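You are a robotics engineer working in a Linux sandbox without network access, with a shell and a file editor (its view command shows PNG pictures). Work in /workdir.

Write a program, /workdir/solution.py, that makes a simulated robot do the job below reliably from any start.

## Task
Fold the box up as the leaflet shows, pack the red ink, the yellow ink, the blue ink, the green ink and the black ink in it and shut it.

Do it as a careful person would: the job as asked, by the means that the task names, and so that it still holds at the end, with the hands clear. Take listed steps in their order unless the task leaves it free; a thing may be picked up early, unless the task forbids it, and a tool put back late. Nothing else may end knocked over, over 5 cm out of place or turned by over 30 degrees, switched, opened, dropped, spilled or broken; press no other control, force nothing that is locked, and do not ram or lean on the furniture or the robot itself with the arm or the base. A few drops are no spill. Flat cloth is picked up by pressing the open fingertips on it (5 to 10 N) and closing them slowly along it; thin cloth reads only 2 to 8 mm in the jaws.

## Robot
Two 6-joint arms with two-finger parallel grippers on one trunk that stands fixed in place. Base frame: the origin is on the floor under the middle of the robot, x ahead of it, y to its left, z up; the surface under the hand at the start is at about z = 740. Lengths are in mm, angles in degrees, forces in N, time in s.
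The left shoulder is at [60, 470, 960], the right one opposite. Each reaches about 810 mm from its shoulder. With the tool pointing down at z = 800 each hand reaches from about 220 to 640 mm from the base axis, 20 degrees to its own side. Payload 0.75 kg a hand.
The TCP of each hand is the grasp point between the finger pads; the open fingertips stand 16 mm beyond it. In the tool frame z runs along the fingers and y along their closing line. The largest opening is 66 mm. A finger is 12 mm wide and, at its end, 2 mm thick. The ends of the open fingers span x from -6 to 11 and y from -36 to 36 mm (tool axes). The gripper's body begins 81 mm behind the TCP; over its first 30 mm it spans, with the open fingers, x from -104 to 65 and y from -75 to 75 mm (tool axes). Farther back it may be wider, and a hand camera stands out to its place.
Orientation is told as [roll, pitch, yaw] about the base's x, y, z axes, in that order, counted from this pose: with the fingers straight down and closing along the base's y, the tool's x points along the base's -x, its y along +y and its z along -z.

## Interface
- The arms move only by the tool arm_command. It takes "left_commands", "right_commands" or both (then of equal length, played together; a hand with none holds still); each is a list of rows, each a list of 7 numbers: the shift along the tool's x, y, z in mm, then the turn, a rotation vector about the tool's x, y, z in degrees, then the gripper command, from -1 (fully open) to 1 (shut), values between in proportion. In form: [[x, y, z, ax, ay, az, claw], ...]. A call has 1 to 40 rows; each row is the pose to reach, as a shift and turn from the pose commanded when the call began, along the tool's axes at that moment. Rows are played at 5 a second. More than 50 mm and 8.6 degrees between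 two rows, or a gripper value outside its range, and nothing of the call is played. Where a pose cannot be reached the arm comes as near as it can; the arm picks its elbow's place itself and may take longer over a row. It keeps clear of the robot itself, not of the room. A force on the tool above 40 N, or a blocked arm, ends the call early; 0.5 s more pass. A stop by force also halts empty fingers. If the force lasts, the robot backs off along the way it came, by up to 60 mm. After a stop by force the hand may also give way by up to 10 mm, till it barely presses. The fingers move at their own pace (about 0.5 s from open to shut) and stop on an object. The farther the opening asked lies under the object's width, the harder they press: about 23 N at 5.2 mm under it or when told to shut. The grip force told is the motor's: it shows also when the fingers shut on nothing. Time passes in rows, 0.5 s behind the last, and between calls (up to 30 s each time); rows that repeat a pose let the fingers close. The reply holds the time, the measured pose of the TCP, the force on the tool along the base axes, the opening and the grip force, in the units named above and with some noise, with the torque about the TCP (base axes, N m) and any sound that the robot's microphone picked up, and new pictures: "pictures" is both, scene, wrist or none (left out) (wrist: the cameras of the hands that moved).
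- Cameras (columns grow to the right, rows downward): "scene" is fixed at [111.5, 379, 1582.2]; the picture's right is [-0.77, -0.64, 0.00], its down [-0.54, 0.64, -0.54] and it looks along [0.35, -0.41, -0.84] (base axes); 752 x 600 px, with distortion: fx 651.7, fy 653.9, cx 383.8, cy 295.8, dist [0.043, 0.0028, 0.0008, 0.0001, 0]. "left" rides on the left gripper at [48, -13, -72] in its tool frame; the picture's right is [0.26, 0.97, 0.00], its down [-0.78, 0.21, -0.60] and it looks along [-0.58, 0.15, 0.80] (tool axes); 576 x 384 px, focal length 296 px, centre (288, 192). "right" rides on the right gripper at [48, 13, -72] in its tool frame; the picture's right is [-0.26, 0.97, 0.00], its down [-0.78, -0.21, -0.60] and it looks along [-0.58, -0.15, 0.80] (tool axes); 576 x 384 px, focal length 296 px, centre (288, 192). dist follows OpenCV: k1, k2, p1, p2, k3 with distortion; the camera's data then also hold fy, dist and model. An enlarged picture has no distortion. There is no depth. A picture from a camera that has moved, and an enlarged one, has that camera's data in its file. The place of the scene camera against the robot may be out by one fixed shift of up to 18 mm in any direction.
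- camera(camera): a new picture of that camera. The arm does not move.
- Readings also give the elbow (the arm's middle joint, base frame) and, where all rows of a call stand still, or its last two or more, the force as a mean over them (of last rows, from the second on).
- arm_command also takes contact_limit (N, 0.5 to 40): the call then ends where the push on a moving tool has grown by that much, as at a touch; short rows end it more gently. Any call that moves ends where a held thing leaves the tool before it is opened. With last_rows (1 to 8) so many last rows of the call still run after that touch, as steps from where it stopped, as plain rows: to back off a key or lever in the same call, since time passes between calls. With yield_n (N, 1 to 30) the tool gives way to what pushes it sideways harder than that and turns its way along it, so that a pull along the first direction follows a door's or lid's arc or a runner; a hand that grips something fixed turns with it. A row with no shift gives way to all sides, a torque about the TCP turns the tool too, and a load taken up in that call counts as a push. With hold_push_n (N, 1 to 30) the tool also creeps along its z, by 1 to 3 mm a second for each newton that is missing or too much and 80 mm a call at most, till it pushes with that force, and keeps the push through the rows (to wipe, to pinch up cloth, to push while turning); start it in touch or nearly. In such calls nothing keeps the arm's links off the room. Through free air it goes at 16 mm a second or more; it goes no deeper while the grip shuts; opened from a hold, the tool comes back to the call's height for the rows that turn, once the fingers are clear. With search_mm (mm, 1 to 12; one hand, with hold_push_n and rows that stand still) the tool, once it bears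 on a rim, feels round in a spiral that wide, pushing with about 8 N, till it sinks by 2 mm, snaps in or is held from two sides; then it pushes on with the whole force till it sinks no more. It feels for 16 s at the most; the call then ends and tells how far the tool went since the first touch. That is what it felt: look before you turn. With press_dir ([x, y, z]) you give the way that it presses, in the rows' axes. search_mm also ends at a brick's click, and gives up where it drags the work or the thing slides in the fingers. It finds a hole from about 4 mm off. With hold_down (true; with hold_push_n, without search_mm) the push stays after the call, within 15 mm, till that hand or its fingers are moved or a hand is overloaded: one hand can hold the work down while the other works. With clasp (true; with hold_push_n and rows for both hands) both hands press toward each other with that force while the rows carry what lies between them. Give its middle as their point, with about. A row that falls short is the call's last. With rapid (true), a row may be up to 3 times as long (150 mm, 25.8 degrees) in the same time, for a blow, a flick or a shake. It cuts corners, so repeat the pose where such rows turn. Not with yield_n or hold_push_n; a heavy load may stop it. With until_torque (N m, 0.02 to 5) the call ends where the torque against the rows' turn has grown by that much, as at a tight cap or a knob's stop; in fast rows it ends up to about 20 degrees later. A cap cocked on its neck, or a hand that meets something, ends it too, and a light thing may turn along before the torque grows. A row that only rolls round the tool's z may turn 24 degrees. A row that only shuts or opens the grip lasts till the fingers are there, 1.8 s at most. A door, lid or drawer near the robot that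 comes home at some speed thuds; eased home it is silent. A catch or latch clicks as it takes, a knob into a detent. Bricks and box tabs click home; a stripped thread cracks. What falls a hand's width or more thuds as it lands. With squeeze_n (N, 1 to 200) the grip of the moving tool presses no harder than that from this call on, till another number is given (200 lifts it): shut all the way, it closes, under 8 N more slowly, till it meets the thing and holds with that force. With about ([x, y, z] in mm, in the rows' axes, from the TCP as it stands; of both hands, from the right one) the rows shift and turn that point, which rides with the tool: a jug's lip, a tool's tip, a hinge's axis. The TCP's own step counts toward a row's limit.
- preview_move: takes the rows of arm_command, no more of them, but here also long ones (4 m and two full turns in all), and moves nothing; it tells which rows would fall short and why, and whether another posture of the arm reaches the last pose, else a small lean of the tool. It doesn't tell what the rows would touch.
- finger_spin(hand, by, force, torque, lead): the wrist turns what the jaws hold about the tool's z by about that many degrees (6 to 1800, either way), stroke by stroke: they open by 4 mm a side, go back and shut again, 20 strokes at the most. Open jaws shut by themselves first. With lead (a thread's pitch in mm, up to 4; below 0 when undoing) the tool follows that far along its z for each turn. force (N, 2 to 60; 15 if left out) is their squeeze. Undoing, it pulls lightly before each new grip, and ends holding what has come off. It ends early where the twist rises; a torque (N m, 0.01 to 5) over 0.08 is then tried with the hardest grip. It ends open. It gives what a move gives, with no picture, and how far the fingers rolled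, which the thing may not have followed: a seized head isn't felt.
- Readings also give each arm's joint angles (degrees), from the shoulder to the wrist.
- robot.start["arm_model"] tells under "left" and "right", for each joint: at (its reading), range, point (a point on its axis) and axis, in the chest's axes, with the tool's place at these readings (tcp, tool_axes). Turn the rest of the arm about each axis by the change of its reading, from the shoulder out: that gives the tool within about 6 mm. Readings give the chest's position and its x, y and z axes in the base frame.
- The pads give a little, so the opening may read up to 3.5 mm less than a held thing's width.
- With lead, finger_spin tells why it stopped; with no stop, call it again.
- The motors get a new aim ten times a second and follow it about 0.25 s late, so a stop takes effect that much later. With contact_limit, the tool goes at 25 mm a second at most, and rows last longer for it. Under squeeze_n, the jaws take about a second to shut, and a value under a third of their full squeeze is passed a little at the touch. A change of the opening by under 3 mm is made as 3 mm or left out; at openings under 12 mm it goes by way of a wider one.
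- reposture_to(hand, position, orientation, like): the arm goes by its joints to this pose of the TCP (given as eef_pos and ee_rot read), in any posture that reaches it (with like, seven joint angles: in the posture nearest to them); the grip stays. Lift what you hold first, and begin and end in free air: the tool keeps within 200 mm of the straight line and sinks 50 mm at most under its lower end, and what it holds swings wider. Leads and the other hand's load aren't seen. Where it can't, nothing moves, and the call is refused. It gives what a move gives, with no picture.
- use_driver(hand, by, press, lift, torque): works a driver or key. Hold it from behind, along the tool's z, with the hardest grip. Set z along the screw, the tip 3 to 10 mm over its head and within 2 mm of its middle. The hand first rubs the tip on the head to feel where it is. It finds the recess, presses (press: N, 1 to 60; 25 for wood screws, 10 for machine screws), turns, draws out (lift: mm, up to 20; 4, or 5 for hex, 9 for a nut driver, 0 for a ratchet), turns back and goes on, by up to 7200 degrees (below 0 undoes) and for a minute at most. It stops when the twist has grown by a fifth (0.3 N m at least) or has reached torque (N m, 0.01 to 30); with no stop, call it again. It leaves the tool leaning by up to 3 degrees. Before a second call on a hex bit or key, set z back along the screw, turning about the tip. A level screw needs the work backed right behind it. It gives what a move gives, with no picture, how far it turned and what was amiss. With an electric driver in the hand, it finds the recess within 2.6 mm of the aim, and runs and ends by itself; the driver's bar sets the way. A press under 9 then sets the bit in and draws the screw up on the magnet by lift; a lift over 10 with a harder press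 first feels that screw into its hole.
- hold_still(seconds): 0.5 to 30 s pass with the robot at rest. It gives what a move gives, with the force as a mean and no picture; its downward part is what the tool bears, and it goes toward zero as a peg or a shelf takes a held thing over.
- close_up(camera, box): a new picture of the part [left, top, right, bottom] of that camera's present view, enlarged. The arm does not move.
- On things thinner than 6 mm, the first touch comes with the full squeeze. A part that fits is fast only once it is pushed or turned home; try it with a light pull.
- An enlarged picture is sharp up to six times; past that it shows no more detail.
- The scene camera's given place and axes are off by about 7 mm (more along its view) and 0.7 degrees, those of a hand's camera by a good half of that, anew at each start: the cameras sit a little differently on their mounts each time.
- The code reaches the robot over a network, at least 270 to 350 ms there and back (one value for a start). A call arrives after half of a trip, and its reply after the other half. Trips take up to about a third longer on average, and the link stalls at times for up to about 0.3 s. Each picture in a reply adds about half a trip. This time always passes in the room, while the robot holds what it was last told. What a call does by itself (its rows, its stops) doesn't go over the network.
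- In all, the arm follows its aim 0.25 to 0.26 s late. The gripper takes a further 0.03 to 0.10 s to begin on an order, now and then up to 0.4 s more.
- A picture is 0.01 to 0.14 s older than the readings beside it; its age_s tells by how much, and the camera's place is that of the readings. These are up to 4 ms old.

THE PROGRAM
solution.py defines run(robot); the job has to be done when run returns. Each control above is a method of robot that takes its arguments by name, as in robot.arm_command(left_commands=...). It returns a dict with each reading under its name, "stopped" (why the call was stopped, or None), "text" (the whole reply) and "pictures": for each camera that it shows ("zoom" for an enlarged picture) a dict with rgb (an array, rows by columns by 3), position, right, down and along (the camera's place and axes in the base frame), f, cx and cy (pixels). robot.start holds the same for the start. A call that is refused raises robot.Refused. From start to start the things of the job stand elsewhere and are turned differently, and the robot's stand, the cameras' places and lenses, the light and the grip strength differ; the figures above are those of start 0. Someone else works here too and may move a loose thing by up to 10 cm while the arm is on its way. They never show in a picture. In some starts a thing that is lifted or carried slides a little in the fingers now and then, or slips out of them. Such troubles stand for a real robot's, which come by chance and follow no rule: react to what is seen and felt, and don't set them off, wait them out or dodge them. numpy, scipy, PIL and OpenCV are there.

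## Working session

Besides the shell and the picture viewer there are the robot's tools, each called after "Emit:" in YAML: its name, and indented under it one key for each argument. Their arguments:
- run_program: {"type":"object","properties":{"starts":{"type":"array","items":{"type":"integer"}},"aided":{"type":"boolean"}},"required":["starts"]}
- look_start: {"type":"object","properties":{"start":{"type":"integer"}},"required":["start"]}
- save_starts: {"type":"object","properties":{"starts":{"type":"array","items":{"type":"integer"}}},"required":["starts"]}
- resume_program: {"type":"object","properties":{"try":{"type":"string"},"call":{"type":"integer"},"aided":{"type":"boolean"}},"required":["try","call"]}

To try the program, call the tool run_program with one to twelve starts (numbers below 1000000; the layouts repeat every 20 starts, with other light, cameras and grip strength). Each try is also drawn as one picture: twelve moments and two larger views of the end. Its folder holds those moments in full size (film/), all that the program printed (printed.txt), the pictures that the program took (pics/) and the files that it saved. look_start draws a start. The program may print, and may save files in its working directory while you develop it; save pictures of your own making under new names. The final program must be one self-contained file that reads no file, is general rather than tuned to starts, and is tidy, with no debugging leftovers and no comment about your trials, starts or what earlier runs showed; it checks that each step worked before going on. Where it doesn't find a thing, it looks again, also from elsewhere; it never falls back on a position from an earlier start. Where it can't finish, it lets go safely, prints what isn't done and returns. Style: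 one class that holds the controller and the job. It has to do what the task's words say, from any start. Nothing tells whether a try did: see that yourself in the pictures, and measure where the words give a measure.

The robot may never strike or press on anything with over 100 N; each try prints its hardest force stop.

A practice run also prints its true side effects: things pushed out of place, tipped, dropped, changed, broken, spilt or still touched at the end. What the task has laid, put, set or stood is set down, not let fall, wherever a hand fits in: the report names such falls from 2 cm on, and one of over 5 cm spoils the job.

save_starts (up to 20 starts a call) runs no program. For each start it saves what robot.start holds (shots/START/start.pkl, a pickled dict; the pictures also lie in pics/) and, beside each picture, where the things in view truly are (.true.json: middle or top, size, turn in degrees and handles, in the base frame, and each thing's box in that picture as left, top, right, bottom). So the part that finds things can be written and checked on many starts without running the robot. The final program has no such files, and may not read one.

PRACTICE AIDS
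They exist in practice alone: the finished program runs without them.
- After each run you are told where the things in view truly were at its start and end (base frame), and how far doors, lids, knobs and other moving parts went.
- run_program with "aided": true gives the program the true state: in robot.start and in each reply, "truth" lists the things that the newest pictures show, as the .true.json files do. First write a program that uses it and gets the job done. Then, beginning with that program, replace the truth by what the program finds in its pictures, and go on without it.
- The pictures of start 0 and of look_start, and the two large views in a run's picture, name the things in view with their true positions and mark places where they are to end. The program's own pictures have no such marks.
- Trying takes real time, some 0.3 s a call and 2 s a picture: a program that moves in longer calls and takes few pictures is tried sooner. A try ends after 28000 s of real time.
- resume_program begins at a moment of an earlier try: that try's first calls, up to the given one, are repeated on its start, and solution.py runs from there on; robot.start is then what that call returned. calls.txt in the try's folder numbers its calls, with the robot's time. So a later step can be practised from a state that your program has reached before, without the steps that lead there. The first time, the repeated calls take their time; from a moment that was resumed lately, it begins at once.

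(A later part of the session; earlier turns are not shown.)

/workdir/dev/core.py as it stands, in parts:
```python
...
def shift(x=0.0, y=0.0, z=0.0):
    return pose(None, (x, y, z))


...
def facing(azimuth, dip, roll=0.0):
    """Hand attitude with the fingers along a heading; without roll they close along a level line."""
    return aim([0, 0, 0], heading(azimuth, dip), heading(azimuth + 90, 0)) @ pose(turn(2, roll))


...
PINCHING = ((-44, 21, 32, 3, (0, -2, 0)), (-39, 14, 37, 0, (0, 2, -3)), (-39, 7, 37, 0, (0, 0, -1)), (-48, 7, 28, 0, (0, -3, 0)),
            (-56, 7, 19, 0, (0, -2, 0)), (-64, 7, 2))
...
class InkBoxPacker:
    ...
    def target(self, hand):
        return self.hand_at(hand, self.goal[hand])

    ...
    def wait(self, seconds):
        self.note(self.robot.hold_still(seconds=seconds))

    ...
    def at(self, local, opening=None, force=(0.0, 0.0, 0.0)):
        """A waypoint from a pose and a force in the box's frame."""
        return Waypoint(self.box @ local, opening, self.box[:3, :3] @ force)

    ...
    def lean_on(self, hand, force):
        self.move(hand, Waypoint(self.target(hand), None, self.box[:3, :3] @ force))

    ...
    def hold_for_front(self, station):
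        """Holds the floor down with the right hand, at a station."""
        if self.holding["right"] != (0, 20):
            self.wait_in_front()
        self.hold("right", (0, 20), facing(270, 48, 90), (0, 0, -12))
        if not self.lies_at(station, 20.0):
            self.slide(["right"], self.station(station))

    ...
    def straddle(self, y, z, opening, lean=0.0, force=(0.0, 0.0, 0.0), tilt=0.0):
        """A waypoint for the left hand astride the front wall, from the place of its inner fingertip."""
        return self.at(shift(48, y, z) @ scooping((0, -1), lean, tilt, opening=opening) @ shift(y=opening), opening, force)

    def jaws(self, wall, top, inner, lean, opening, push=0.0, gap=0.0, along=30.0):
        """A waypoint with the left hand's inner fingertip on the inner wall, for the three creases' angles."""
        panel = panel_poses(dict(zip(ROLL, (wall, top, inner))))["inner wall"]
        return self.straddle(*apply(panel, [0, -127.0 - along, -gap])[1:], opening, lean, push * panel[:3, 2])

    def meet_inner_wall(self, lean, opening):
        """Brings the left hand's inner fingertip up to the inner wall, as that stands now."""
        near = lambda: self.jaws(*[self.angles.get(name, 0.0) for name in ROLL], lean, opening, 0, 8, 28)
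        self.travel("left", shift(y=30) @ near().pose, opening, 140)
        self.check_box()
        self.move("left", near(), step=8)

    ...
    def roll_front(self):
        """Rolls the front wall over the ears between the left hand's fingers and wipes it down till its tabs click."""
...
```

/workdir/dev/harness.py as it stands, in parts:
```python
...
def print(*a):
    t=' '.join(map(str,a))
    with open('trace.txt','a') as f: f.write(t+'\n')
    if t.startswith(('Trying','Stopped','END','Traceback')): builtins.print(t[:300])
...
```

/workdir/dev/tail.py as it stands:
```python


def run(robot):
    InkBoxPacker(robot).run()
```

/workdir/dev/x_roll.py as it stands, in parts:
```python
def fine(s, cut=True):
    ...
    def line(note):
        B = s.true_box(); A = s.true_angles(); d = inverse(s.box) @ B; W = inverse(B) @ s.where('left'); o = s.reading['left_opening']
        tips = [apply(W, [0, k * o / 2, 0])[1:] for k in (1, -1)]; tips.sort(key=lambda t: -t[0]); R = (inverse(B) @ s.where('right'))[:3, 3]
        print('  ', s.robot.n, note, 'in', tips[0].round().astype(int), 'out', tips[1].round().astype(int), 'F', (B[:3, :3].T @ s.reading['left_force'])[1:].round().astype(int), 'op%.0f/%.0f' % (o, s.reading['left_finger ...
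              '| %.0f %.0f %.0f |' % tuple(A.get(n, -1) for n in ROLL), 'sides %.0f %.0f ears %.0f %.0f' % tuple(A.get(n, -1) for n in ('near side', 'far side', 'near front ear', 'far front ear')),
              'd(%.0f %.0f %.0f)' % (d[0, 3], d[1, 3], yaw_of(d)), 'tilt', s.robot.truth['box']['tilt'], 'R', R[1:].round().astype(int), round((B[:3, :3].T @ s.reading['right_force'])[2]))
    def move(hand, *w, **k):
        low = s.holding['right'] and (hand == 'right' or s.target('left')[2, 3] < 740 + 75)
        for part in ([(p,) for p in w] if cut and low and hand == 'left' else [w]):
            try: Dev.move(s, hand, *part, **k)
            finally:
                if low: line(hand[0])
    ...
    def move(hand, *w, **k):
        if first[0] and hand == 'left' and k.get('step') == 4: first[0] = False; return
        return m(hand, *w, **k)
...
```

```bash
cd /workdir/dev; cat parts/50_hold* parts/90_job*; cat build.py
```

```text
    # ---------------------------------------------------------------- holding and sliding the box

    def at(self, local, opening=None, force=(0.0, 0.0, 0.0)):
        """A waypoint from a pose and a force in the box's frame."""
        return Waypoint(self.box @ local, opening, self.box[:3, :3] @ force)

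    def station(self, name):
        return pose(turn(2, 180), [*STATIONS[name], self.table])

    def obstacles(self, skip=None, panels=True):
        """A search tree over the robot's stand, the leaflet, the pots and the box's standing panels."""
        leaning = shift(*self.leaflet, self.table) @ pose(turn(1, LEAFLET_LEAN))
        parts = [block((100, -500, 800), (182, 400, 835), 14), apply(leaning, block((-4, -520, 0), (-4, 8, 330), 10))]
        for name, panel in panel_poses(self.angles).items() if panels else ():
            cells = np.argwhere(PANEL_MAP[::3, ::3] == list(PANELS).index(name))[:, ::-1] * 3 - MAP_CENTRE
            points = apply(panel, np.c_[cells, np.full(len(cells), CARD / 2)])
            parts.append(apply(self.box, points[points[:, 2] > 6]))
        ring = np.array([heading(a, 0) * r + z * UP for a in range(0, 360, 12) for r, z in ((POT_RADIUS, 10), (POT_RADIUS, POT_HEIGHT), (12, POT_HEIGHT))])
        parts += [spot + ring for colour, spot in self.inks.items() if colour != skip]
        return cKDTree(np.vstack(parts))

    def meets_leaflet(self, hand_pose, shape):
        x, y, z = (apply(hand_pose, shape) - [*self.leaflet, self.table]).T
        return np.any((y < 2.0) & (x > z * np.tan(np.radians(LEAFLET_LEAN)) - 2.0))

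    def hold(self, hand, spot, attitude, force, opening=0.0):
        """Presses the fingertips on a flat part of the box. Set apart, they also keep it from turning."""
        touch = shift(*spot, CARD + 2) @ attitude
        if self.holding[hand] != spot:
            self.travel(hand, self.box @ shift(z=70) @ touch, opening)
            self.check_box()
            self.holding[hand] = spot
            self.move(hand, self.at(shift(z=20) @ touch), step=16)
            self.move(hand, self.at(touch), self.at(touch, force=(0, 0, force[2])), step=8)
        self.lean_on(hand, force)

    def lean_on(self, hand, force):
        self.move(hand, Waypoint(self.target(hand), None, self.box[:3, :3] @ force))

    def let_go(self, hand):
        """Lifts a hand straight up off the box, if it holds it."""
        if self.holding[hand] == "wall":
            self.move(hand, self.target(hand))
            self.grip(hand, max(26.0, self.reading[hand + "_opening"] + 14), 4)
        if self.holding[hand]:
            self.move(hand, self.target(hand), self.rise(hand, 20), step=10)
            self.move(hand, self.rise(hand, 60), self.rise(hand, 120))
        self.holding[hand] = None

    def stand_by(self):
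        self.travel("right", self.within_reach("right", self.box @ shift(40, 140, 150) @ facing(270, 65, 0)), FULL_OPEN, 130)

    def slide(self, hands, goal, force=12.0):
        """Drags the box to a pose with the hands that hold it down."""
        spots = {h: apply(inverse(self.box), self.where(h)[:3, 3]) for h in hands}
        turned = {h: (goal @ inverse(self.box) if self.opening[h] else np.eye(4)) @ self.target(h) for h in hands}
        lag = {h: np.zeros(3) for h in hands}
        for _ in range(3):
            plans = {}
            for hand in hands:
                here = self.target(hand)
                end = np.r_[(apply(goal, spots[hand]) + lag[hand])[:2], here[2, 3]]
                pull = 5.0 * unit(end - here[:3, 3] + 1e-6)
                plans[hand] = [Waypoint(here, None, -force * UP)]
                plans[hand] += [Waypoint(blend(here, pose(turned[hand][:3, :3], end), s), None, pull - force * UP) for s in np.linspace(0.1, 1, 10)]
                plans[hand].append(Waypoint(plans[hand][-1].pose, None, -force * UP))
            self.play({h: self.plan(h, plans[h], 40.0) for h in hands})
            short = {h: (apply(goal, spots[h]) - self.where(h)[:3, 3]) * [1, 1, 0] for h in hands}
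            if max(np.linalg.norm(v) for v in short.values()) < 4.0:
                break
            lag = {h: np.clip(lag[h] + short[h], -12, 12) for h in hands}
        self.place_box(shift(*-np.mean(list(short.values()), 0)) @ goal)

    def dragging_attitude(self, hand, spot, goal):
        """The steepest roomy attitude, in the box's frame, at which a hand can hold a spot all the way to a goal; or None."""
        tree, shape, options = self.obstacles(panels=False), hand_shape(0.0), []
        inward = -np.sign(self.shoulder[hand][1])
        for azimuth, dip in product(range(100, 20, -15), (60, 54, 48, 42, 36)):
            attitude = facing(inward * azimuth, dip)
            poses = [shift(*apply(blend(self.box, goal, s), [*spot, CARD])) @ attitude for s in (0.0, 0.5, 1.0)]
            if all(self.at_ease(hand, p) and self.at_ease(hand, shift(z=70) @ p) for p in poses):
                room = min(clearance(tree, p, shape, 20.0) for p in poses)
                options.append((room + 0.2 * dip + 0.03 * azimuth, pose(self.box[:3, :3].T) @ attitude))
        return max(options, key=lambda option: option[0])[1] if options else None

    def drag(self, station, choices):
        """Drags the box toward a station as far as it goes at once, by the first choice of spots that the hands reach."""
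        for spots, share in product(choices, (1.0, 0.5)):
            goal = blend(self.box, station, share)
            if len(spots) == 1:
                goal[:3, :3] = self.box[:3, :3]
            attitudes = {hand: self.dragging_attitude(hand, spot, goal) for hand, spot in spots.items()}
            if all(attitude is not None for attitude in attitudes.values()):
                break
        else:
            raise OutOfReach("no hand reaches the box")
        for hand, spot in spots.items():
            self.hold(hand, spot, attitudes[hand], (0, 0, -11))
            too_deep = np.clip((self.where(hand) - self.target(hand))[2, 3] - 1.0, 0.0, 4.0)
            self.move(hand, Waypoint(shift(z=too_deep) @ self.target(hand), None, self.force[hand]))
        self.slide(list(spots), goal, 14.0)
        self.let_go("right")
        self.let_go("left")
        self.find_box()

    def lies_at(self, name, slack=14.0):
        way = inverse(self.box) @ self.station(name)
        return np.linalg.norm(way[:2, 3]) < slack and abs(yaw_of(way)) < slack / 3.0

    def bring(self, name):
        """Drags the box with both hands to a station, with its front to the left."""
        for _ in range(4):
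            if self.lies_at(name):
                return
            self.stand_by()
            self.let_go("left")
            self.drag(self.station(name), ({"left": (0, -140), "right": (0, 130)}, {"right": (0, 20)}, {"left": (0, -50)}))
        if not self.lies_at(name, 25.0):
            raise GiveUp("the box does not slide to its place")

    # ---------------------------------------------------------------- the job

    def open_steps(self):
        """The steps that are still to do, in the leaflet's order: what each is, and the method and arguments that do it."""
        angle = lambda name: self.angles.get(name, 0.0)
        if not self.set_creases:
            if angle("front wall") < 10:
                yield from ((f"put the {colour} ink aside", self.put_aside, colour) for colour in INKS if self.in_the_way(colour))
                for side in (-1, 1):
                    wall = SIDES[side] + " side"
                    if angle(wall) < 60:
                        yield f"stand the {wall} up", self.fold_side, side
                    elif angle(wall) < 79.5 and not any(name.endswith(" ear") for name in self.angles) and self.tries[f"fold the {wall} further"] < 2:
                        yield f"fold the {wall} further", self.fold_side, side
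                for side in (1, -1):
                    wall = SIDES[side] + " side"
                    for end in (side, -side):
                        ear = f"{SIDES[side]} {ENDS[end]} ear"
                        if angle(ear) < (83 if end > 0 and self.tries[f"fold the {ear} in"] < 2 else 70):
                            yield f"fold the {ear} in", self.fold_ear, side, end
                    if angle(wall) < 78 and self.tries[f"straighten the {wall}"] < 2:
                        yield f"straighten the {wall}", self.nudge_side, side
            if angle("front wall") < 33:
                yield "raise the front wall", self.raise_front
            if self.tries["crease the front wall's top"] < (3 if angle("wall top") + angle("inner wall") < 24 else 1):
                yield "crease the front wall's top", self.crease_wall_top
            yield "roll the front wall in till it clicks", self.roll_front
        if angle("lid") < 25 or not self.packed:
            wings = [side for side in (1, -1) if angle(SIDES[side] + " wing") < 72]
            if angle("back wall") < (36 if wings else 20):
                yield "raise the back wall", self.raise_lid
            yield from ((f"fold the {SIDES[side]} wing in", self.fold_wing, side) for side in wings)
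            if angle("flap") < 55:
                yield "fold the flap", self.fold_flap
        yield from ((f"pack the {colour} ink", self.pack, colour) for colour in INKS if colour not in self.packed)
        if self.lid_slope() < 174:
            yield "shut the lid", self.shut

    def free_hands(self):
        """Opens both hands a little and lifts them off whatever they touch."""
        for hand in HANDS:
            for opening in (26.0, 45.0, FULL_OPEN):
                try:
                    self.move(hand, self.target(hand))
                    self.grip(hand, max(opening, self.opening[hand], self.reading[hand + "_opening"] + 8), 4)
                    self.move(hand, self.rise(hand, 150), step=12)
                    self.anchor(hand)
                    break
                except (GiveUp, self.robot.Refused):
                    continue
            self.holding[hand] = None

    def take_stock(self):
        """Finds the box, its creases and the pots again after a step went wrong."""
        self.free_hands()
        for hand in HANDS:
            self.park(hand)
        loose = [name for name in CREASES if name in self.angles and name not in self.set_creases]
        for hand, y in (("left", -170), ("right", 200)):
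            self.travel(hand, self.within_reach(hand, self.box @ shift(0, y, 245) @ facing(90 * np.sign(-y), 80)), FULL_OPEN)
        self.find_box(*loose)
        self.note_inks([self.hand_view("left"), self.scene_view()])

    def work(self):
        for hand in HANDS:
            self.anchor(hand)
            self.park(hand)
        self.calibrate()
        self.survey_inks()
        self.find_leaflet()
        self.log("leaflet", self.leaflet)
        self.carry_on()

    def carry_on(self):
        troubled = False
        while True:
            what, method, *arguments = ("find the box again", self.take_stock) if troubled else next(self.open_steps(), (None, None))
            if what is None:
                return
            self.tries[what] += 1
            if self.tries[what] > (25 if troubled else 6):
                raise GiveUp(f"could not {what}")
            self.begin(what)
            try:
                method(*arguments)
                troubled = False
            except (GiveUp, self.robot.Refused) as trouble:
                print(f"Trying to {what}: {trouble}")
                troubled = True

    def run(self):
        try:
            self.work()
        except (GiveUp, self.robot.Refused) as reason:
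            left = [step[0] for step in self.open_steps()] if len(self.inks) == len(INKS) else ["the whole job"]
            print(f"Stopped: {reason}. Not done: {'; '.join(left)}.")
        self.free_hands()
        for hand in HANDS:
            with suppress(GiveUp, self.robot.Refused):
                self.park(hand)
"""build.py [final | dev | EXP.py [RUNDIR CKNAME]]"""
import sys,glob,pickle,os,re
os.chdir('/workdir/dev')
core=''.join(open(f).read() for f in sorted(glob.glob('parts/*.py')))
open('core.py','w').write(core)
if len(sys.argv)>1 and sys.argv[1]=='final':
    lines=[l for l in core.split('\n') if not re.match(r'\s*self\.(trace|log|log_box|begin|ck)\(',l)]
    open('../solution.py','w').write('\n'.join(lines)+open('tail.py').read())
elif len(sys.argv)>1:
    res=None
    if len(sys.argv)>2:
        r,st=(sys.argv[2].split('_')+['*'])[:2]
        d=sorted(glob.glob(f'/workdir/runs/{int(r):03d}_start{st}'))[0]; name=sys.argv[3]
        if os.path.exists(f'replay_{sys.argv[2]}/ck_{name}.pkl'): res=open(f'replay_{sys.argv[2]}/ck_{name}.pkl','rb').read()
        elif os.path.exists(f'{d}/ck_{name}.pkl'): res=open(f'{d}/ck_{name}.pkl','rb').read()
        else:
            _,D,_=pickle.load(open(f'{d}/ck_end.pkl','rb')); L=pickle.load(open(d+'/log.pkl','rb'))[0]; n=int(name); T={}
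            for e in L:
                if e['n']<=n:
                    for t in e.get('truth') or []: T[t['name']]=dict(t,n=e['n'])
                    if 'left_eef_pos' in e: D['reading']={k:v for k,v in e.items() if k not in('pictures','truth','state')}
                    if 'state' in e: D.update(pickle.loads(e['state']))
            res=pickle.dumps((n,D,T))
        print('resume',os.path.basename(d),'call',pickle.loads(res)[0])
    open('../solution.py','w').write(core+open('harness.py').read()+f'\nRESUME={res!r}\n'+('' if sys.argv[1]=='dev' else open(sys.argv[1]).read()))
```

View /workdir/runs/064_start201/film.png

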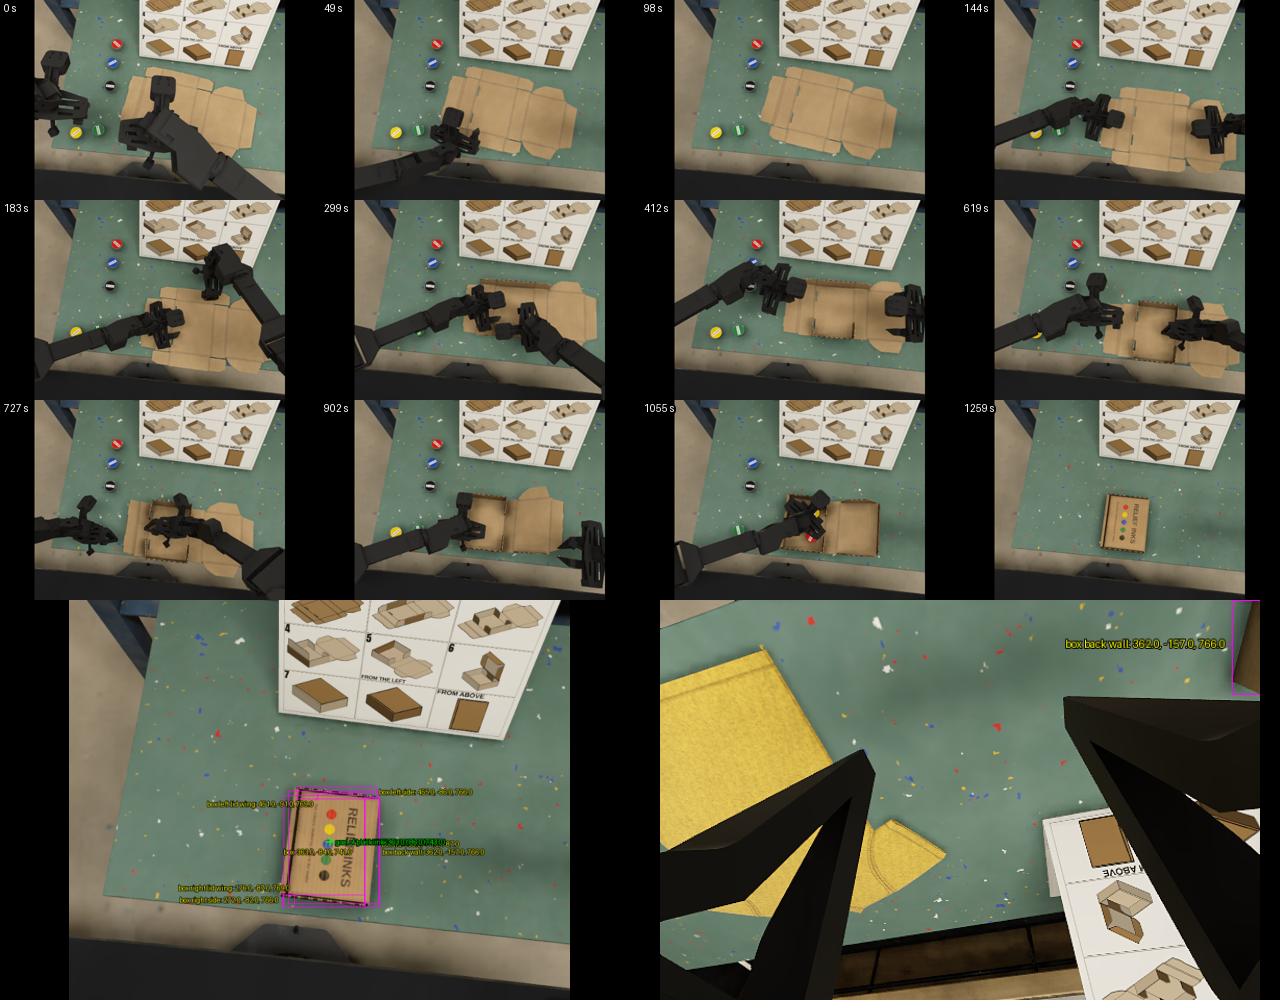

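```bash
cd /workdir/dev; cat x_common.py > x_roll.py; cat >> x_roll.py <<'E'
def experiment(s):
    fine(s, False)
    s.roll_front()
E
python build.py x_roll.py 64_200 445
```

```text
resume 064_start200 call 445
```

Emit:
resume_program:
  try: "064_start200"
  call: 445
  aided: true

```text
start 200: the program ran to its end; ended at 1050 s after 99 calls; force stops 1, the hardest at 40 N; side effects: none; picture: runs/070_start200/film.png
truly, at the start (base frame, mm): box middle [421.0, -100.0, 741.0], turned 155.0 degrees; red ink middle [296.0, 247.0, 750.0], turned -162.0 degrees; box inside top [421.0, -102.0, 743.0], turned 155.0 degrees; yellow ink middle [378.0, 156.0, 750.0], turned 130.0 degrees; blue ink middle [463.0, 159.0, 750.0], turned -46.0 degrees; green ink middle [456.0, 235.0, 750.0], turned 123.0 degrees; black ink middle [619.0, 200.0, 750.0], turned -156.0 degrees; box right side middle [317.0, -50.0, 741.0], turned to 0.0 degrees (shut 90.0, open 0.0); box right front ear middle [359.0, 37.0, 741.0], turned to -0.0 degrees (shut 90.0, open 0.0); box right back ear middle [276.0, -137.0, 741.0], turned to 0.0 degrees (shut 90.0, open 0.0); box front wall middle [463.0, -14.0, 741.0], turned to -0.0 degrees (shut 90.0, open 0.0); box back wall middle [380.0, -187.0, 741.0], turned to -0.0 degrees (shut 90.0, open 0.0); box wall top middle [474.0, 11.0, 741.0], turned to -0.0 degrees (shut 90.0, open 0.0); box inner wall middle [486.0, 35.0, 741.0], turned to -0.0 degrees (shut 90.0, open 0.0); box left side middle [526.0, -150.0, 741.0], turned to 0.0 degrees (shut 90.0, open 0.0); box right lid wing middle [245.0, -226.0, 741.0], turned to 0.0 degrees (shut 90.0, open 0.0)
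truly, at the end (base frame, mm): box middle [352.0, -112.0, 742.0], turned -178.0 degrees; red ink middle [296.0, 247.0, 750.0], turned -162.0 degrees; box inside top [352.0, -114.0, 743.0], turned -178.0 degrees; yellow ink middle [378.0, 156.0, 750.0], turned 130.0 degrees; blue ink middle [463.0, 159.0, 750.0], turned -46.0 degrees; green ink middle [456.0, 235.0, 750.0], turned 123.0 degrees; black ink middle [619.0, 200.0, 750.0], turned -156.0 degrees; box inner wall middle [349.0, -33.0, 794.0], turned to 70.6 degrees (shut 90.0, open 0.0); box right front ear middle [284.0, -43.0, 769.0], turned to 84.4 degrees (shut 90.0, open 0.0); box wall top middle [348.0, -11.0, 783.0], turned to 37.6 degrees (shut 90.0, open 0.0); box front wall middle [348.0, -25.0, 761.0], turned to 51.9 degrees (shut 90.0, open 0.0); box right side middle [258.0, -115.0, 766.0], turned to 83.7 degrees (shut 90.0, open 0.0); box left back ear middle [423.0, -178.0, 769.0], turned to 88.2 degrees (shut 90.0, open 0.0); box right back ear middle [287.0, -183.0, 768.0], turned to 88.9 degrees (shut 90.0, open 0.0); box left front ear middle [415.0, -39.0, 770.0], turned to 86.6 degrees (shut 90.0, open 0.0); box back wall middle [355.0, -208.0, 742.0], turned to 0.0 degrees (shut 90.0, open 0.0)
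truly, parts that move: box right side turns from 90 (shut) to 0 (open) degrees: 0 at the start, 0 to 88.2 on the way, 83.7 at the end; box right front ear turns from 90 (shut) to 0 (open) degrees: -0 at the start, -0 to 90 on the way, 84.4 at the end; box right back ear turns from 90 (shut) to 0 (open) degrees: 0 at the start, 0 to 89.4 on the way, 88.9 at the end; box front wall turns from 90 (shut) to 0 (open) degrees: -0 at the start, -0 to 90.5 on the way, 51.9 at the end; box back wall turns from 90 (shut) to 0 (open) degrees: -0 at the start, -0.9 to 1.6 on the way, 0 at the end; box wall top turns from 90 (shut) to 0 (open) degrees: -0 at the start, -0 to 68.8 on the way, 37.6 at the end; box inner wall turns from 90 (shut) to 0 (open) degrees: -0 at the start, -0 to 119.6 on the way, 70.6 at the end; box left side turns from 90 (shut) to 0 (open) degrees: 0 at the start, 0 to 88.2 on the way, 81.6 at the end
END t1048 544
```

```bash
tail -n +9 $(ls -d /workdir/runs/0*|tail -1)/trace.txt
```

```text
   464 l in [-127   63] out [-160   44] F [-8  2] op38/0 | 43 27 6 | sides 82 81 ears 85 86 d(-1 0 0) tilt 0 R [21  4] 23
   465 l in [-53  23] out [-94  19] F [-7  6] op41/2 | 88 69 89 | sides 87 87 ears 89 89 d(-1 0 0) tilt 0 R [21  4] 21
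   466 l in [-57  17] out [-82  16] F [-12   3] op26/1 | 89 68 98 | sides 88 88 ears 90 90 d(-1 0 0) tilt 0 R [21  4] 21
   467 r in [-49  15] out [-74  14] F [-6  5] op25/2 | 88 60 98 | sides 88 88 ears 90 89 d(-3 -8 -1) tilt 0 R [69  5] 13
   468 l in [-60   5] out [-74   5] F [ 1 -1] op14/16 | 90 62 112 | sides 87 88 ears 90 90 d(-4 -3 1) tilt 0 R [69  4] 17
   469 r in [-64   5] out [-73   5] F [ 5 -4] op9/10 | 90 64 116 | sides 88 88 ears 90 90 d(-4 2 1) tilt 0 R [64  6] -3
   471 l in [-65   4] out [-74   4] F [15 16] op9/10 | 90 64 116 | sides 88 88 ears 90 90 d(-2 3 1) tilt 0 R [60  6] -3
   473 l in [-64   4] out [-73   4] F [ 6 18] op9/10 | 90 64 116 | sides 88 88 ears 90 90 d(-2 3 0) tilt 0 R [60  7] -3
   475 l in [-64   4] out [-73   4] F [22 26] op9/10 | 90 64 116 | sides 88 88 ears 90 90 d(-2 3 0) tilt 0 R [59  8] -3
   477 l in [-52  12] out [-73  12] F [16 -1] op21/2 | 89 56 109 | sides 88 88 ears 90 90 d(-1 -6 0) tilt 2 R [68  8] -2
   478 l in [-65  12] out [-74  13] F [-2  1] op9/15 | 90 60 120 | sides 88 88 ears 90 90 d(-1 -1 1) tilt 2 R [63  8] -2
   479 r in [-65  13] out [-74  13] F [-2  1] op9/15 | 90 60 120 | sides 88 88 ears 90 90 d(-1 -1 1) tilt 2 R [63  8] -1
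   481 l in [-65   5] out [-74   5] F [ 4 19] op9/14 | 90 60 119 | sides 88 88 ears 90 90 d(-1 -2 1) tilt 0 R [64  9] -2
   483 l in [-65   4] out [-74   5] F [ 1 25] op9/16 | 90 61 118 | sides 88 88 ears 90 90 d(-1 -2 1) tilt 0 R [64  9] -1
   485 l in [-65   4] out [-74   5] F [13 32] op9/16 | 90 61 118 | sides 88 88 ears 90 90 d(-1 -2 1) tilt 0 R [63  9] -2
   487 l in [-65   6] out [-74   6] F [-9  0] op9/14 | 90 61 118 | sides 88 88 ears 90 90 d(-1 -1 1) tilt 0 R [62  9] -1
   488 r in [-65   7] out [-74   7] F [-3  1] op9/15 | 90 61 118 | sides 88 88 ears 90 90 d(0 0 1) tilt 1 R [-69  58] 6
   489 r in [-65   7] out [-74   7] F [6 0] op9/15 | 90 61 118 | sides 88 88 ears 90 90 d(-1 0 1) tilt 1 R [-70  56] 19
   491 r in [-64   6] out [-73   6] F [4 0] op9/15 | 90 63 117 | sides 88 88 ears 90 90 d(0 -1 1) tilt 1 R [-69  56] 25
   493 r in [-65   5] out [-74   5] F [3 1] op9/15 | 90 65 115 | sides 88 88 ears 90 90 d(0 -1 1) tilt 1 R [-69  55] 28
   495 r in [-65   7] out [-74   7] F [2 0] op9/15 | 90 68 112 | sides 88 88 ears 90 90 d(0 0 1) tilt 1 R [62  5] 9
   496 l in [-57  13] out [-77  13] F [ 1 -6] op20/1 | 90 58 113 | sides 88 88 ears 90 90 d(-1 -1 0) tilt 2 R [62  5] 8
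   497 l in [-65  14] out [-73  14] F [7 0] op8/14 | 90 60 119 | sides 88 88 ears 90 90 d(-2 0 0) tilt 1 R [62  5] 7
   498 r in [-64  14] out [-73  14] F [6 0] op8/14 | 90 60 119 | sides 88 88 ears 90 90 d(-2 0 0) tilt 1 R [62  5] 7
   500 l in [-64   8] out [-73   8] F [ 0 17] op9/14 | 90 61 118 | sides 88 88 ears 90 90 d(-2 0 0) tilt 0 R [62  5] 9
   502 l in [-64   5] out [-73   5] F [11 21] op9/15 | 90 62 117 | sides 88 88 ears 90 90 d(-2 0 0) tilt 0 R [62  5] 8
   504 l in [-64   5] out [-73   5] F [ 4 27] op9/14 | 90 62 117 | sides 88 88 ears 90 90 d(-2 0 0) tilt 0 R [62  5] 8
   506 l in [-64   5] out [-73   5] F [7 0] op9/14 | 90 62 118 | sides 88 88 ears 90 90 d(-2 0 0) tilt 0 R [62  5] 10
   507 r in [-65   5] out [-73   5] F [5 0] op9/14 | 90 62 118 | sides 88 88 ears 90 90 d(-2 0 0) tilt 0 R [-66  57] 4
   508 r in [-65   5] out [-74   5] F [3 0] op9/15 | 90 62 118 | sides 88 88 ears 90 90 d(-2 0 1) tilt 1 R [-66  54] 18
   510 r in [-65   4] out [-73   4] F [3 0] op9/14 | 90 64 116 | sides 88 88 ears 90 90 d(-2 -1 1) tilt 1 R [-65  54] 24
   512 r in [-65   4] out [-74   4] F [3 0] op9/14 | 90 67 113 | sides 88 88 ears 90 90 d(-2 -1 1) tilt 1 R [-65  53] 29
   ! 513 ['stopped (right hand): the force on the tool passed its limit at 40 N (the readings are from after the stop); t']
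   514 r in [-65   5] out [-73   5] F [ 1 -1] op9/14 | 90 67 112 | sides 88 88 ears 90 90 d(-3 -2 1) tilt 0 R [57 29] 4
   515 l in [-54   8] out [-74   8] F [ 8 -2] op20/2 | 89 58 108 | sides 88 88 ears 90 90 d(-2 -8 1) tilt 1 R [63 29] 3
   516 l in [-65  10] out [-73  10] F [2 1] op9/17 | 90 61 118 | sides 88 88 ears 90 90 d(-1 -4 1) tilt 1 R [59 29] 4
   517 r in [-64  10] out [-73  10] F [1 0] op9/18 | 90 61 118 | sides 88 88 ears 90 90 d(-1 -4 1) tilt 1 R [59 28] 3
   519 l in [-65   5] out [-74   5] F [ 8 22] op9/18 | 90 61 118 | sides 88 88 ears 90 90 d(-1 -4 1) tilt 0 R [59 27] 3
   521 l in [-65   5] out [-74   5] F [10 29] op9/18 | 90 62 118 | sides 88 88 ears 90 90 d(-1 -4 1) tilt 0 R [59 26] 3
   523 l in [-65   5] out [-74   5] F [ 7 31] op9/17 | 90 62 118 | sides 88 88 ears 90 90 d(-1 -4 1) tilt 0 R [59 26] 3
   525 l in [-64   5] out [-73   5] F [-4  2] op9/17 | 90 62 118 | sides 88 88 ears 90 90 d(-1 -3 0) tilt 0 R [58 26] 2
   526 r in [-64   5] out [-73   5] F [-2  0] op9/17 | 90 62 118 | sides 88 88 ears 90 90 d(-2 -2 0) tilt 0 R [-74  91] 3
   527 r in [-64   5] out [-73   5] F [-2  0] op9/17 | 90 62 118 | sides 88 88 ears 90 90 d(-2 -2 0) tilt 0 R [-71  66] 2
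   529 r in [-64   5] out [-73   5] F [-1  0] op9/17 | 90 61 118 | sides 88 88 ears 90 90 d(-2 -2 0) tilt 0 R [-68  57] 3
   531 r in [-64   5] out [-72   5] F [-1  0] op9/17 | 90 62 118 | sides 88 88 ears 90 90 d(-1 -2 0) tilt 0 R [-68  56] 10
   533 r in [-64   5] out [-72   5] F [-1  1] op9/17 | 90 62 118 | sides 88 88 ears 90 90 d(-2 -2 0) tilt 0 R [57 29] 5
   534 l in [-53   6] out [-74   6] F [-1 -3] op20/2 | 89 56 110 | sides 88 88 ears 90 90 d(-1 -9 0) tilt 0 R [63 29] 4
   535 r in [-53   7] out [-73   7] F [ 0 -6] op20/2 | 89 56 110 | sides 88 88 ears 90 90 d(-1 -9 0) tilt 1 R [66 21] 4
   536 l in [-35   8] out [-100    9] F [-17   2] op66/0 | 52 38 71 | sides 84 82 ears 84 87 d(-5 17 1) tilt 0 R [41 20] 3
   537 l in [-35   9] out [-101   11] F [-6 -3] op66/0 | 52 38 71 | sides 84 82 ears 84 87 d(-5 17 1) tilt 0 R [42 20] 2
   538 l in [-37 113] out [-103  113] F [-1 -6] op66/0 | 52 38 71 | sides 84 82 ears 84 87 d(-5 19 1) tilt 0 R [40 20] 3
   539 r in [-37 115] out [-103  116] F [11 -3] op66/0 | 52 38 71 | sides 84 82 ears 84 87 d(-5 19 1) tilt 0 R [35 43] -7
   540 r in [-37 116] out [-102  117] F [11 -3] op66/0 | 52 38 71 | sides 84 82 ears 84 87 d(-5 19 1) tilt 0 R [ 43 143] -6
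   544 see q0.90 (344 -116 182) fw:53 iw:60 e(1 -1 -0) wt+10 iw-11 | fw=52 wt=38 iw=71
END t1048 544
```

```bash
cd /workdir/runs; for r in 065 066 067 068; do echo == $r; tail -n +9 ${r}_start200/trace.txt | cut -c1-150 | head -n 26; done
```

```text
== 065
== 066
   459 l [  51 -167  139] F [-8  8 -3]  d(-7 -5 1) op38/0
   460 l [  49 -164   57] F [-2  2  4]  d(-7 -5 1) op38/0
   463 VISION q0.87 (340 -99 181)  e(8 5 -0)  | 
   464 l [  54 -138   53] F [ 5 -8  2]  d(-8 -5 0) op38/0
   465 l [ 53 -68  22] F [ 5 -9  7] fw=88 wt=70 ffe=89 nfe=89 iw=87 fs=88 ns=88 d(-8 -5 0) op41/1
   465 rolled [ 53 -68  22] F [ 5 -9  7]  d(-8 -5 0) op41/1
   466 r [ 4 81  5] F [-3 -2 10] wt=63 iw=81 d(-8 -20 -2) op0/18
   467 l [ 51 -53   4] F [-1 -4 -5] wt=45 iw=105 d(-8 -17 -1) op30/20
   468 r [ 4 81  5] F [1 4 1]  d(-7 -16 0) op0/17
   469 pinched [ 52 -53   5] F [ 0  0 -5] wt=40 iw=112 d(-7 -14 0) op29/21
   470 l [ 52 -54   5] F [-1 -1 -6]  d(-7 -13 0) op28/20
   471 l [ 53 -48   9] F [ 1 -4 -1] fw=82 iw=83 d(-8 -15 0) op43/2
   472 l [ 52 -48  15] F [ 0  1 -1]  d(-6 -17 0) op44/3
   473 l [ 53 -53 110] F [ -1   3 -10] fw=26 wt=31 ffe=79 nfe=77 iw=91 ns=84 bw=28 lid=8 d(-5 -14 0) op45/10
   474 r [ 3 78 20] F [-6 -4 -6] fw=35 wt=28 bw=21 d(-4 -15 0) op0/17
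   475 r [  4  75 118] F [ 0  1 -5] fw=42 ffe=82 nfe=80 fs=82 bw=15 d(-5 -12 0) op0/17
   480 VISION q0.37 (342 -83 180) fw:93 wt:92 iw:4 e(3 -6 -1) fw+52 wt+65 nfe-79 iw-85 fs-38 bw-14 |  tilt 26
Traceback (most recent call last):
  File "solution.py", line 1881, in run
    try: experiment(job)
         ~~~~~~~~~~^^^^^
  File "solution.py", line 1903, in experiment
    s.roll_front()
    ~~~~~~~~~~~~^^
  File "solution.py", line 1310, in roll_front
    self.find_box(*ROLL[:1 if self.clicks else 3])
== 067
   464 l in [-127   63] out [-160   44] F [-8  2] op38/0 | 43 27 6 | sides 82 81 ears 85 86 d(-1 0 0) tilt 0 R [22  4] 22
   465 l in [-98  76] out [-131   58] F [-10   2] op38/0 | 61 28 6 | sides 82 81 ears 85 86 d(-1 0 0) tilt 0 R [22  4] 23
   467 l in [-78  76] out [-114   57] F [-11   2] op41/0 | 74 33 7 | sides 82 81 ears 86 86 d(-1 0 0) tilt 0 R [22  4] 22
   469 l in [-62  71] out [-107   50] F [-11   5] op49/0 | 83 42 10 | sides 82 81 ears 88 88 d(-1 0 0) tilt 0 R [22  4] 24
   471 l in [-51  63] out [-100   43] F [-9  8] op53/2 | 90 51 14 | sides 82 81 ears 97 97 d(-1 0 0) tilt 0 R [22  4] 22
   473 l in [-43  53] out [-95  36] F [-13  14] op55/0 | 91 47 49 | sides 83 83 ears 97 97 d(-1 0 0) tilt 0 R [22  4] 23
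   475 l in [-47  30] out [-95  21] F [-10   6] op48/2 | 88 88 52 | sides 89 89 ears 89 89 d(-1 0 0) tilt 0 R [22  4] 22
   477 l in [-54  22] out [-95  18] F [-9  4] op41/2 | 89 96 62 | sides 90 90 ears 90 90 d(-1 0 0) tilt 0 R [22  4] 22
END t913 478
== 068
   464 l in [-127   63] out [-160   44] F [-8  2] op38/0 | 43 27 6 | sides 82 81 ears 85 86 d(-1 0 0) tilt 0 R [22  4] 23
   465 l in [-51  28] out [-92  23] F [-6  8] op41/2 | 88 57 94 | sides 86 86 ears 89 89 d(-1 0 0) tilt 0 R [22  5] 22
   466 l in [-52  21] out [-78  19] F [-10   6] op26/1 | 89 57 102 | sides 87 87 ears 90 90 d(-1 -1 -1) tilt 0 R [22  5] 20
   467 r in [-48  17] out [-74  16] F [-6  5] op26/1 | 89 52 104 | sides 87 87 ears 90 90 d(-1 -7 -1) tilt 0 R [67  5] 11
   468 l in [-55   6] out [-73   6] F [ 3 -2] op17/19 | 90 55 114 | sides 87 87 ears 90 90 d(-1 -4 0) tilt 0 R [68  4] 18
   469 r in [-64   6] out [-73   6] F [-5 -4] op9/13 | 91 59 121 | sides 88 87 ears 90 90 d(-2 -1 1) tilt 0 R [66  6] 0
   471 l in [-64   4] out [-73   4] F [17 15] op9/13 | 90 60 119 | sides 88 88 ears 90 90 d(-2 2 0) tilt 0 R [61  6] -3
   473 l in [-64   4] out [-73   4] F [20 20] op9/13 | 90 60 119 | sides 88 88 ears 90 90 d(-2 2 0) tilt 0 R [60  6] -3
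   475 l in [-64   4] out [-73   4] F [16 25] op9/12 | 90 61 119 | sides 88 88 ears 90 90 d(-2 2 0) tilt 0 R [60  7] -2
   477 l in [-52  10] out [-73  10] F [-1 -6] op21/2 | 89 52 113 | sides 88 88 ears 90 90 d(1 -8 0) tilt 2 R [70  7] -2
   478 l in [-63  12] out [-72  12] F [-2 -3] op9/15 | 90 59 121 | sides 88 88 ears 90 90 d(1 -2 0) tilt 2 R [64  7] -2
   479 r in [-63  12] out [-72  12] F [ 4 -4] op9/14 | 90 59 120 | sides 88 88 ears 90 90 d(-0 -2 0) tilt 3 R [63  7] -2
   481 l in [-64   4] out [-73   4] F [-1 19] op9/14 | 90 60 119 | sides 88 88 ears 90 90 d(1 -4 0) tilt 0 R [65  8] -2
   483 l in [-64   4] out [-73   4] F [-8 23] op9/15 | 90 60 119 | sides 88 88 ears 90 90 d(1 -4 0) tilt 0 R [65  8] -1
   485 l in [-64   4] out [-73   4] F [-3 30] op9/14 | 90 60 119 | sides 88 88 ears 90 90 d(1 -4 0) tilt 0 R [65  8] -2
   487 l in [-53  10] out [-73  10] F [-2 -7] op21/2 | 89 52 113 | sides 88 88 ears 90 90 d(1 -7 0) tilt 1 R [68  8] -2
   488 l in [-64  11] out [-73  11] F [-1 -4] op9/14 | 91 59 121 | sides 88 88 ears 90 90 d(1 -1 0) tilt 1 R [62  8] 0
   489 r in [-65  12] out [-73  12] F [-1 -4] op9/14 | 90 59 120 | sides 88 88 ears 90 90 d(1 0 0) tilt 1 R [61  8] -1
   491 l in [-64   4] out [-73   4] F [ 7 16] op9/14 | 90 60 120 | sides 88 88 ears 90 90 d(-0 0 0) tilt 0 R [61  8] -2
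   493 l in [-65   4] out [-73   4] F [ 4 22] op9/14 | 90 61 119 | sides 88 88 ears 90 90 d(-0 0 0) tilt 0 R [61  8] -1
   495 l in [-65   4] out [-74   4] F [-7 25] op9/14 | 90 61 119 | sides 88 88 ears 90 90 d(-0 0 0) tilt 0 R [61  8] -1
   497 l in [-53  14] out [-73  14] F [13 -5] op21/2 | 89 53 113 | sides 88 88 ears 90 90 d(-1 -4 0) tilt 3 R [65  9] 0
   498 l in [-63  15] out [-72  15] F [-8 -4] op9/16 | 91 59 121 | sides 88 88 ears 90 90 d(-0 -1 0) tilt 3 R [62  9] 0
   499 r in [-64  15] out [-72  15] F [-7 -3] op9/15 | 90 59 120 | sides 88 88 ears 90 90 d(-0 -1 0) tilt 3 R [62  9] 1
   501 l in [-64   4] out [-73   4] F [ 2 25] op9/14 | 90 60 120 | sides 88 88 ears 90 90 d(-0 -3 0) tilt 0 R [64  9] 0
   503 l in [-64   4] out [-73   4] F [ 3 27] op9/15 | 90 60 119 | sides 88 88 ears 90 90 d(-0 -3 0) tilt 0 R [64  9] -2tail: cannot open '065_start200/trace.txt' for reading: No such file or directory
```

```bash
cd /workdir/dev; cat x_common.py > x_roll.py; cat >> x_roll.py <<'E'
def experiment(s):
    fine(s, False)
    s.hold_for_front("roll")
    s.lean_on("right", (0, -4, -18))
    s.meet_inner_wall(30, 38)
    s.move("left", *[s.jaws(*w) for w in ((56, 40, 7, 30, 38, 1, 3), (64, 52, 10, 28, 42, 2, 3), (76, 52, 12, 25, 48, 3, 3, 22), (87, 56, 12, 22, 50, 5, 3, 15))], step=6)
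    s.move("left", *[s.jaws(*w) for w in ((88, 76, 14, 20, 50, 10, 2, 14), (88, 96, 18, 18, 50, 12, 1, 14))], step=3)
    for i in range(3):
        s.wait(1); s.line('w')
    s.move("left", *[s.jaws(*w) for w in ((87, 96, 35, 12, 48, 8, 0, 22), (86, 94, 58, 6, 40, 6))], step=6)
    s.move("left", s.straddle(-51, 22, 25, 3, (0, -4, -3)), step=4)
    attitude, s.holding["right"] = facing(275, 48, 90), (0, 62)
    s.move("right", s.target("right"), *[s.at(shift(0, y, z) @ attitude) for y, z in ((40, 15), (62, 12), (62, 5))],
              s.at(shift(0, 62, 5) @ attitude, None, (0, 0, -9)), step=10)
    s.holding["left"] = "wall"
    s.move("left", *[s.straddle(*w) for w in PINCHING], step=5)
    s.lean_on("right", (0, 0, -3)); s.wait(1); s.line('p')
    for force in (10, 16, 22):
        if s.clicks < 2:
            s.move("left", s.straddle(-67, 5, 2, 0, (0, -5, -force))); s.wait(1)
    print('clicks', s.clicks)
E
python build.py x_roll.py 64_200 445
```

```text
resume 064_start200 call 445
```

Emit:
resume_program:
  try: "064_start200"
  call: 445
  aided: true

```text
start 200: the program ran to its end; ended at 927 s after 34 calls; force stops 0; side effects: inkbox front is still touched; inkbox inner is still touched; picture: runs/071_start200/film.png
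truly, at the start (base frame, mm): box middle [421.0, -100.0, 741.0], turned 155.0 degrees; red ink middle [296.0, 247.0, 750.0], turned -162.0 degrees; box inside top [421.0, -102.0, 743.0], turned 155.0 degrees; yellow ink middle [378.0, 156.0, 750.0], turned 130.0 degrees; blue ink middle [463.0, 159.0, 750.0], turned -46.0 degrees; green ink middle [456.0, 235.0, 750.0], turned 123.0 degrees; black ink middle [619.0, 200.0, 750.0], turned -156.0 degrees; box right side middle [317.0, -50.0, 741.0], turned to 0.0 degrees (shut 90.0, open 0.0); box right front ear middle [359.0, 37.0, 741.0], turned to -0.0 degrees (shut 90.0, open 0.0); box right back ear middle [276.0, -137.0, 741.0], turned to 0.0 degrees (shut 90.0, open 0.0); box front wall middle [463.0, -14.0, 741.0], turned to -0.0 degrees (shut 90.0, open 0.0); box back wall middle [380.0, -187.0, 741.0], turned to -0.0 degrees (shut 90.0, open 0.0); box wall top middle [474.0, 11.0, 741.0], turned to -0.0 degrees (shut 90.0, open 0.0); box inner wall middle [486.0, 35.0, 741.0], turned to -0.0 degrees (shut 90.0, open 0.0); box left side middle [526.0, -150.0, 741.0], turned to 0.0 degrees (shut 90.0, open 0.0); box right lid wing middle [245.0, -226.0, 741.0], turned to 0.0 degrees (shut 90.0, open 0.0)
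truly, at the end (base frame, mm): box middle [348.0, -97.0, 742.0], turned -179.0 degrees; box inside top [348.0, -99.0, 743.0], turned -179.0 degrees; yellow ink middle [378.0, 156.0, 750.0], turned 130.0 degrees; blue ink middle [463.0, 159.0, 750.0], turned -46.0 degrees; green ink middle [456.0, 235.0, 750.0], turned 123.0 degrees; black ink middle [619.0, 200.0, 750.0], turned -156.0 degrees; box right front ear middle [284.0, -30.0, 766.0], turned to 89.6 degrees (shut 90.0, open 0.0); box back wall middle [350.0, -193.0, 742.0], turned to -0.6 degrees (shut 90.0, open 0.0); box front wall middle [346.0, -25.0, 766.0], turned to 89.6 degrees (shut 90.0, open 0.0); box inner wall middle [346.0, -32.0, 767.0], turned to 99.5 degrees (shut 90.0, open 0.0); box wall top middle [346.0, -28.0, 790.0], turned to 81.0 degrees (shut 90.0, open 0.0); box left back ear middle [414.0, -165.0, 767.0], turned to 88.5 degrees (shut 90.0, open 0.0); box right back ear middle [284.0, -167.0, 767.0], turned to 89.2 degrees (shut 90.0, open 0.0); box right side middle [256.0, -99.0, 766.0], turned to 88.7 degrees (shut 90.0, open 0.0); box left front ear middle [409.0, -27.0, 766.0], turned to 89.6 degrees (shut 90.0, open 0.0); box left side middle [440.0, -95.0, 766.0], turned to 88.7 degrees (shut 90.0, open 0.0)
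truly, parts that move: box right side turns from 90 (shut) to 0 (open) degrees: 0 at the start, 0 to 90 on the way, 88.7 at the end; box right front ear turns from 90 (shut) to 0 (open) degrees: -0 at the start, -0 to 91.7 on the way, 89.6 at the end; box right back ear turns from 90 (shut) to 0 (open) degrees: 0 at the start, 0 to 89.4 on the way, 89.2 at the end; box front wall turns from 90 (shut) to 0 (open) degrees: -0 at the start, -0 to 89.9 on the way, 89.6 at the end; box back wall turns from 90 (shut) to 0 (open) degrees: -0 at the start, -0.6 to 1.1 on the way, -0.6 at the end; box wall top turns from 90 (shut) to 0 (open) degrees: -0 at the start, -0 to 97.7 on the way, 81 at the end; box inner wall turns from 90 (shut) to 0 (open) degrees: -0 at the start, -0 to 108.5 on the way, 99.5 at the end; box left side turns from 90 (shut) to 0 (open) degrees: 0 at the start, 0 to 90 on the way, 88.7 at the end
END t927 479
```

```bash
tail -n +9 $(ls -d /workdir/runs/0*|tail -1)/trace.txt
```

```text
   464 l in [-127   63] out [-160   44] F [-9  2] op38/0 | 43 27 6 | sides 82 81 ears 85 86 d(-1 0 0) tilt 0 R [22  4] 22
   465 l in [-57  66] out [-102   48] F [-10   7] op49/0 | 87 48 12 | sides 82 81 ears 92 92 d(-1 0 0) tilt 0 R [22  4] 23
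   466 l in [-55  48] out [-101   32] F [-10  17] op49/1 | 83 91 21 | sides 90 90 ears 89 89 d(-1 0 0) tilt 0 R [22  4] 21
   467 w in [-55  47] out [-102   31] F [-8 15] op49/2 | 84 90 23 | sides 90 90 ears 89 89 d(-1 0 0) tilt 0 R [22  4] 21
   468 w in [-54  46] out [-102   30] F [-5 15] op50/3 | 85 90 26 | sides 90 90 ears 89 89 d(-1 0 0) tilt 0 R [22  4] 22
   469 w in [-54  44] out [-101   29] F [-4 14] op50/3 | 86 90 30 | sides 90 90 ears 89 89 d(-1 0 0) tilt 0 R [22  4] 22
   470 l in [-53  24] out [-94  20] F [-8  6] op41/2 | 89 98 58 | sides 90 90 ears 90 90 d(-1 0 0) tilt 0 R [21  4] 23
   471 l in [-52  19] out [-77  18] F [-10   5] op26/2 | 89 97 62 | sides 90 90 ears 90 90 d(-1 -2 -1) tilt 0 R [23  5] 20
   472 r in [-48  18] out [-74  17] F [-8  4] op26/1 | 89 96 58 | sides 90 90 ears 90 90 d(-1 -6 -1) tilt 0 R [67  5] 12
   473 l in [-49   7] out [-73   7] F [10 -3] op24/20 | 89 92 69 | sides 90 90 ears 90 90 d(-1 -4 -1) tilt 0 R [66  4] 16
   474 r in [-52   7] out [-74   7] F [12 -3] op22/19 | 89 86 78 | sides 89 90 ears 90 90 d(-2 -2 0) tilt 0 R [65  5] 2
   475 p in [-64  11] out [-72  10] F [ 6 -5] op9/22 | 90 72 108 | sides 88 88 ears 90 90 d(-2 6 0) tilt 1 R [57  6] 0
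   476 l in [-64   7] out [-72   7] F [15 19] op8/22 | 90 75 105 | sides 89 89 ears 90 90 d(-1 3 0) tilt 0 R [60  6] -2
   ! 478 ['heard: click, click']
   478 l in [-64   6] out [-73   6] F [11 21] op8/22 | 90 80 100 | sides 89 89 ears 90 90 d(-1 3 0) tilt 0 R [59  7] -2
clicks 2
END t927 479
```

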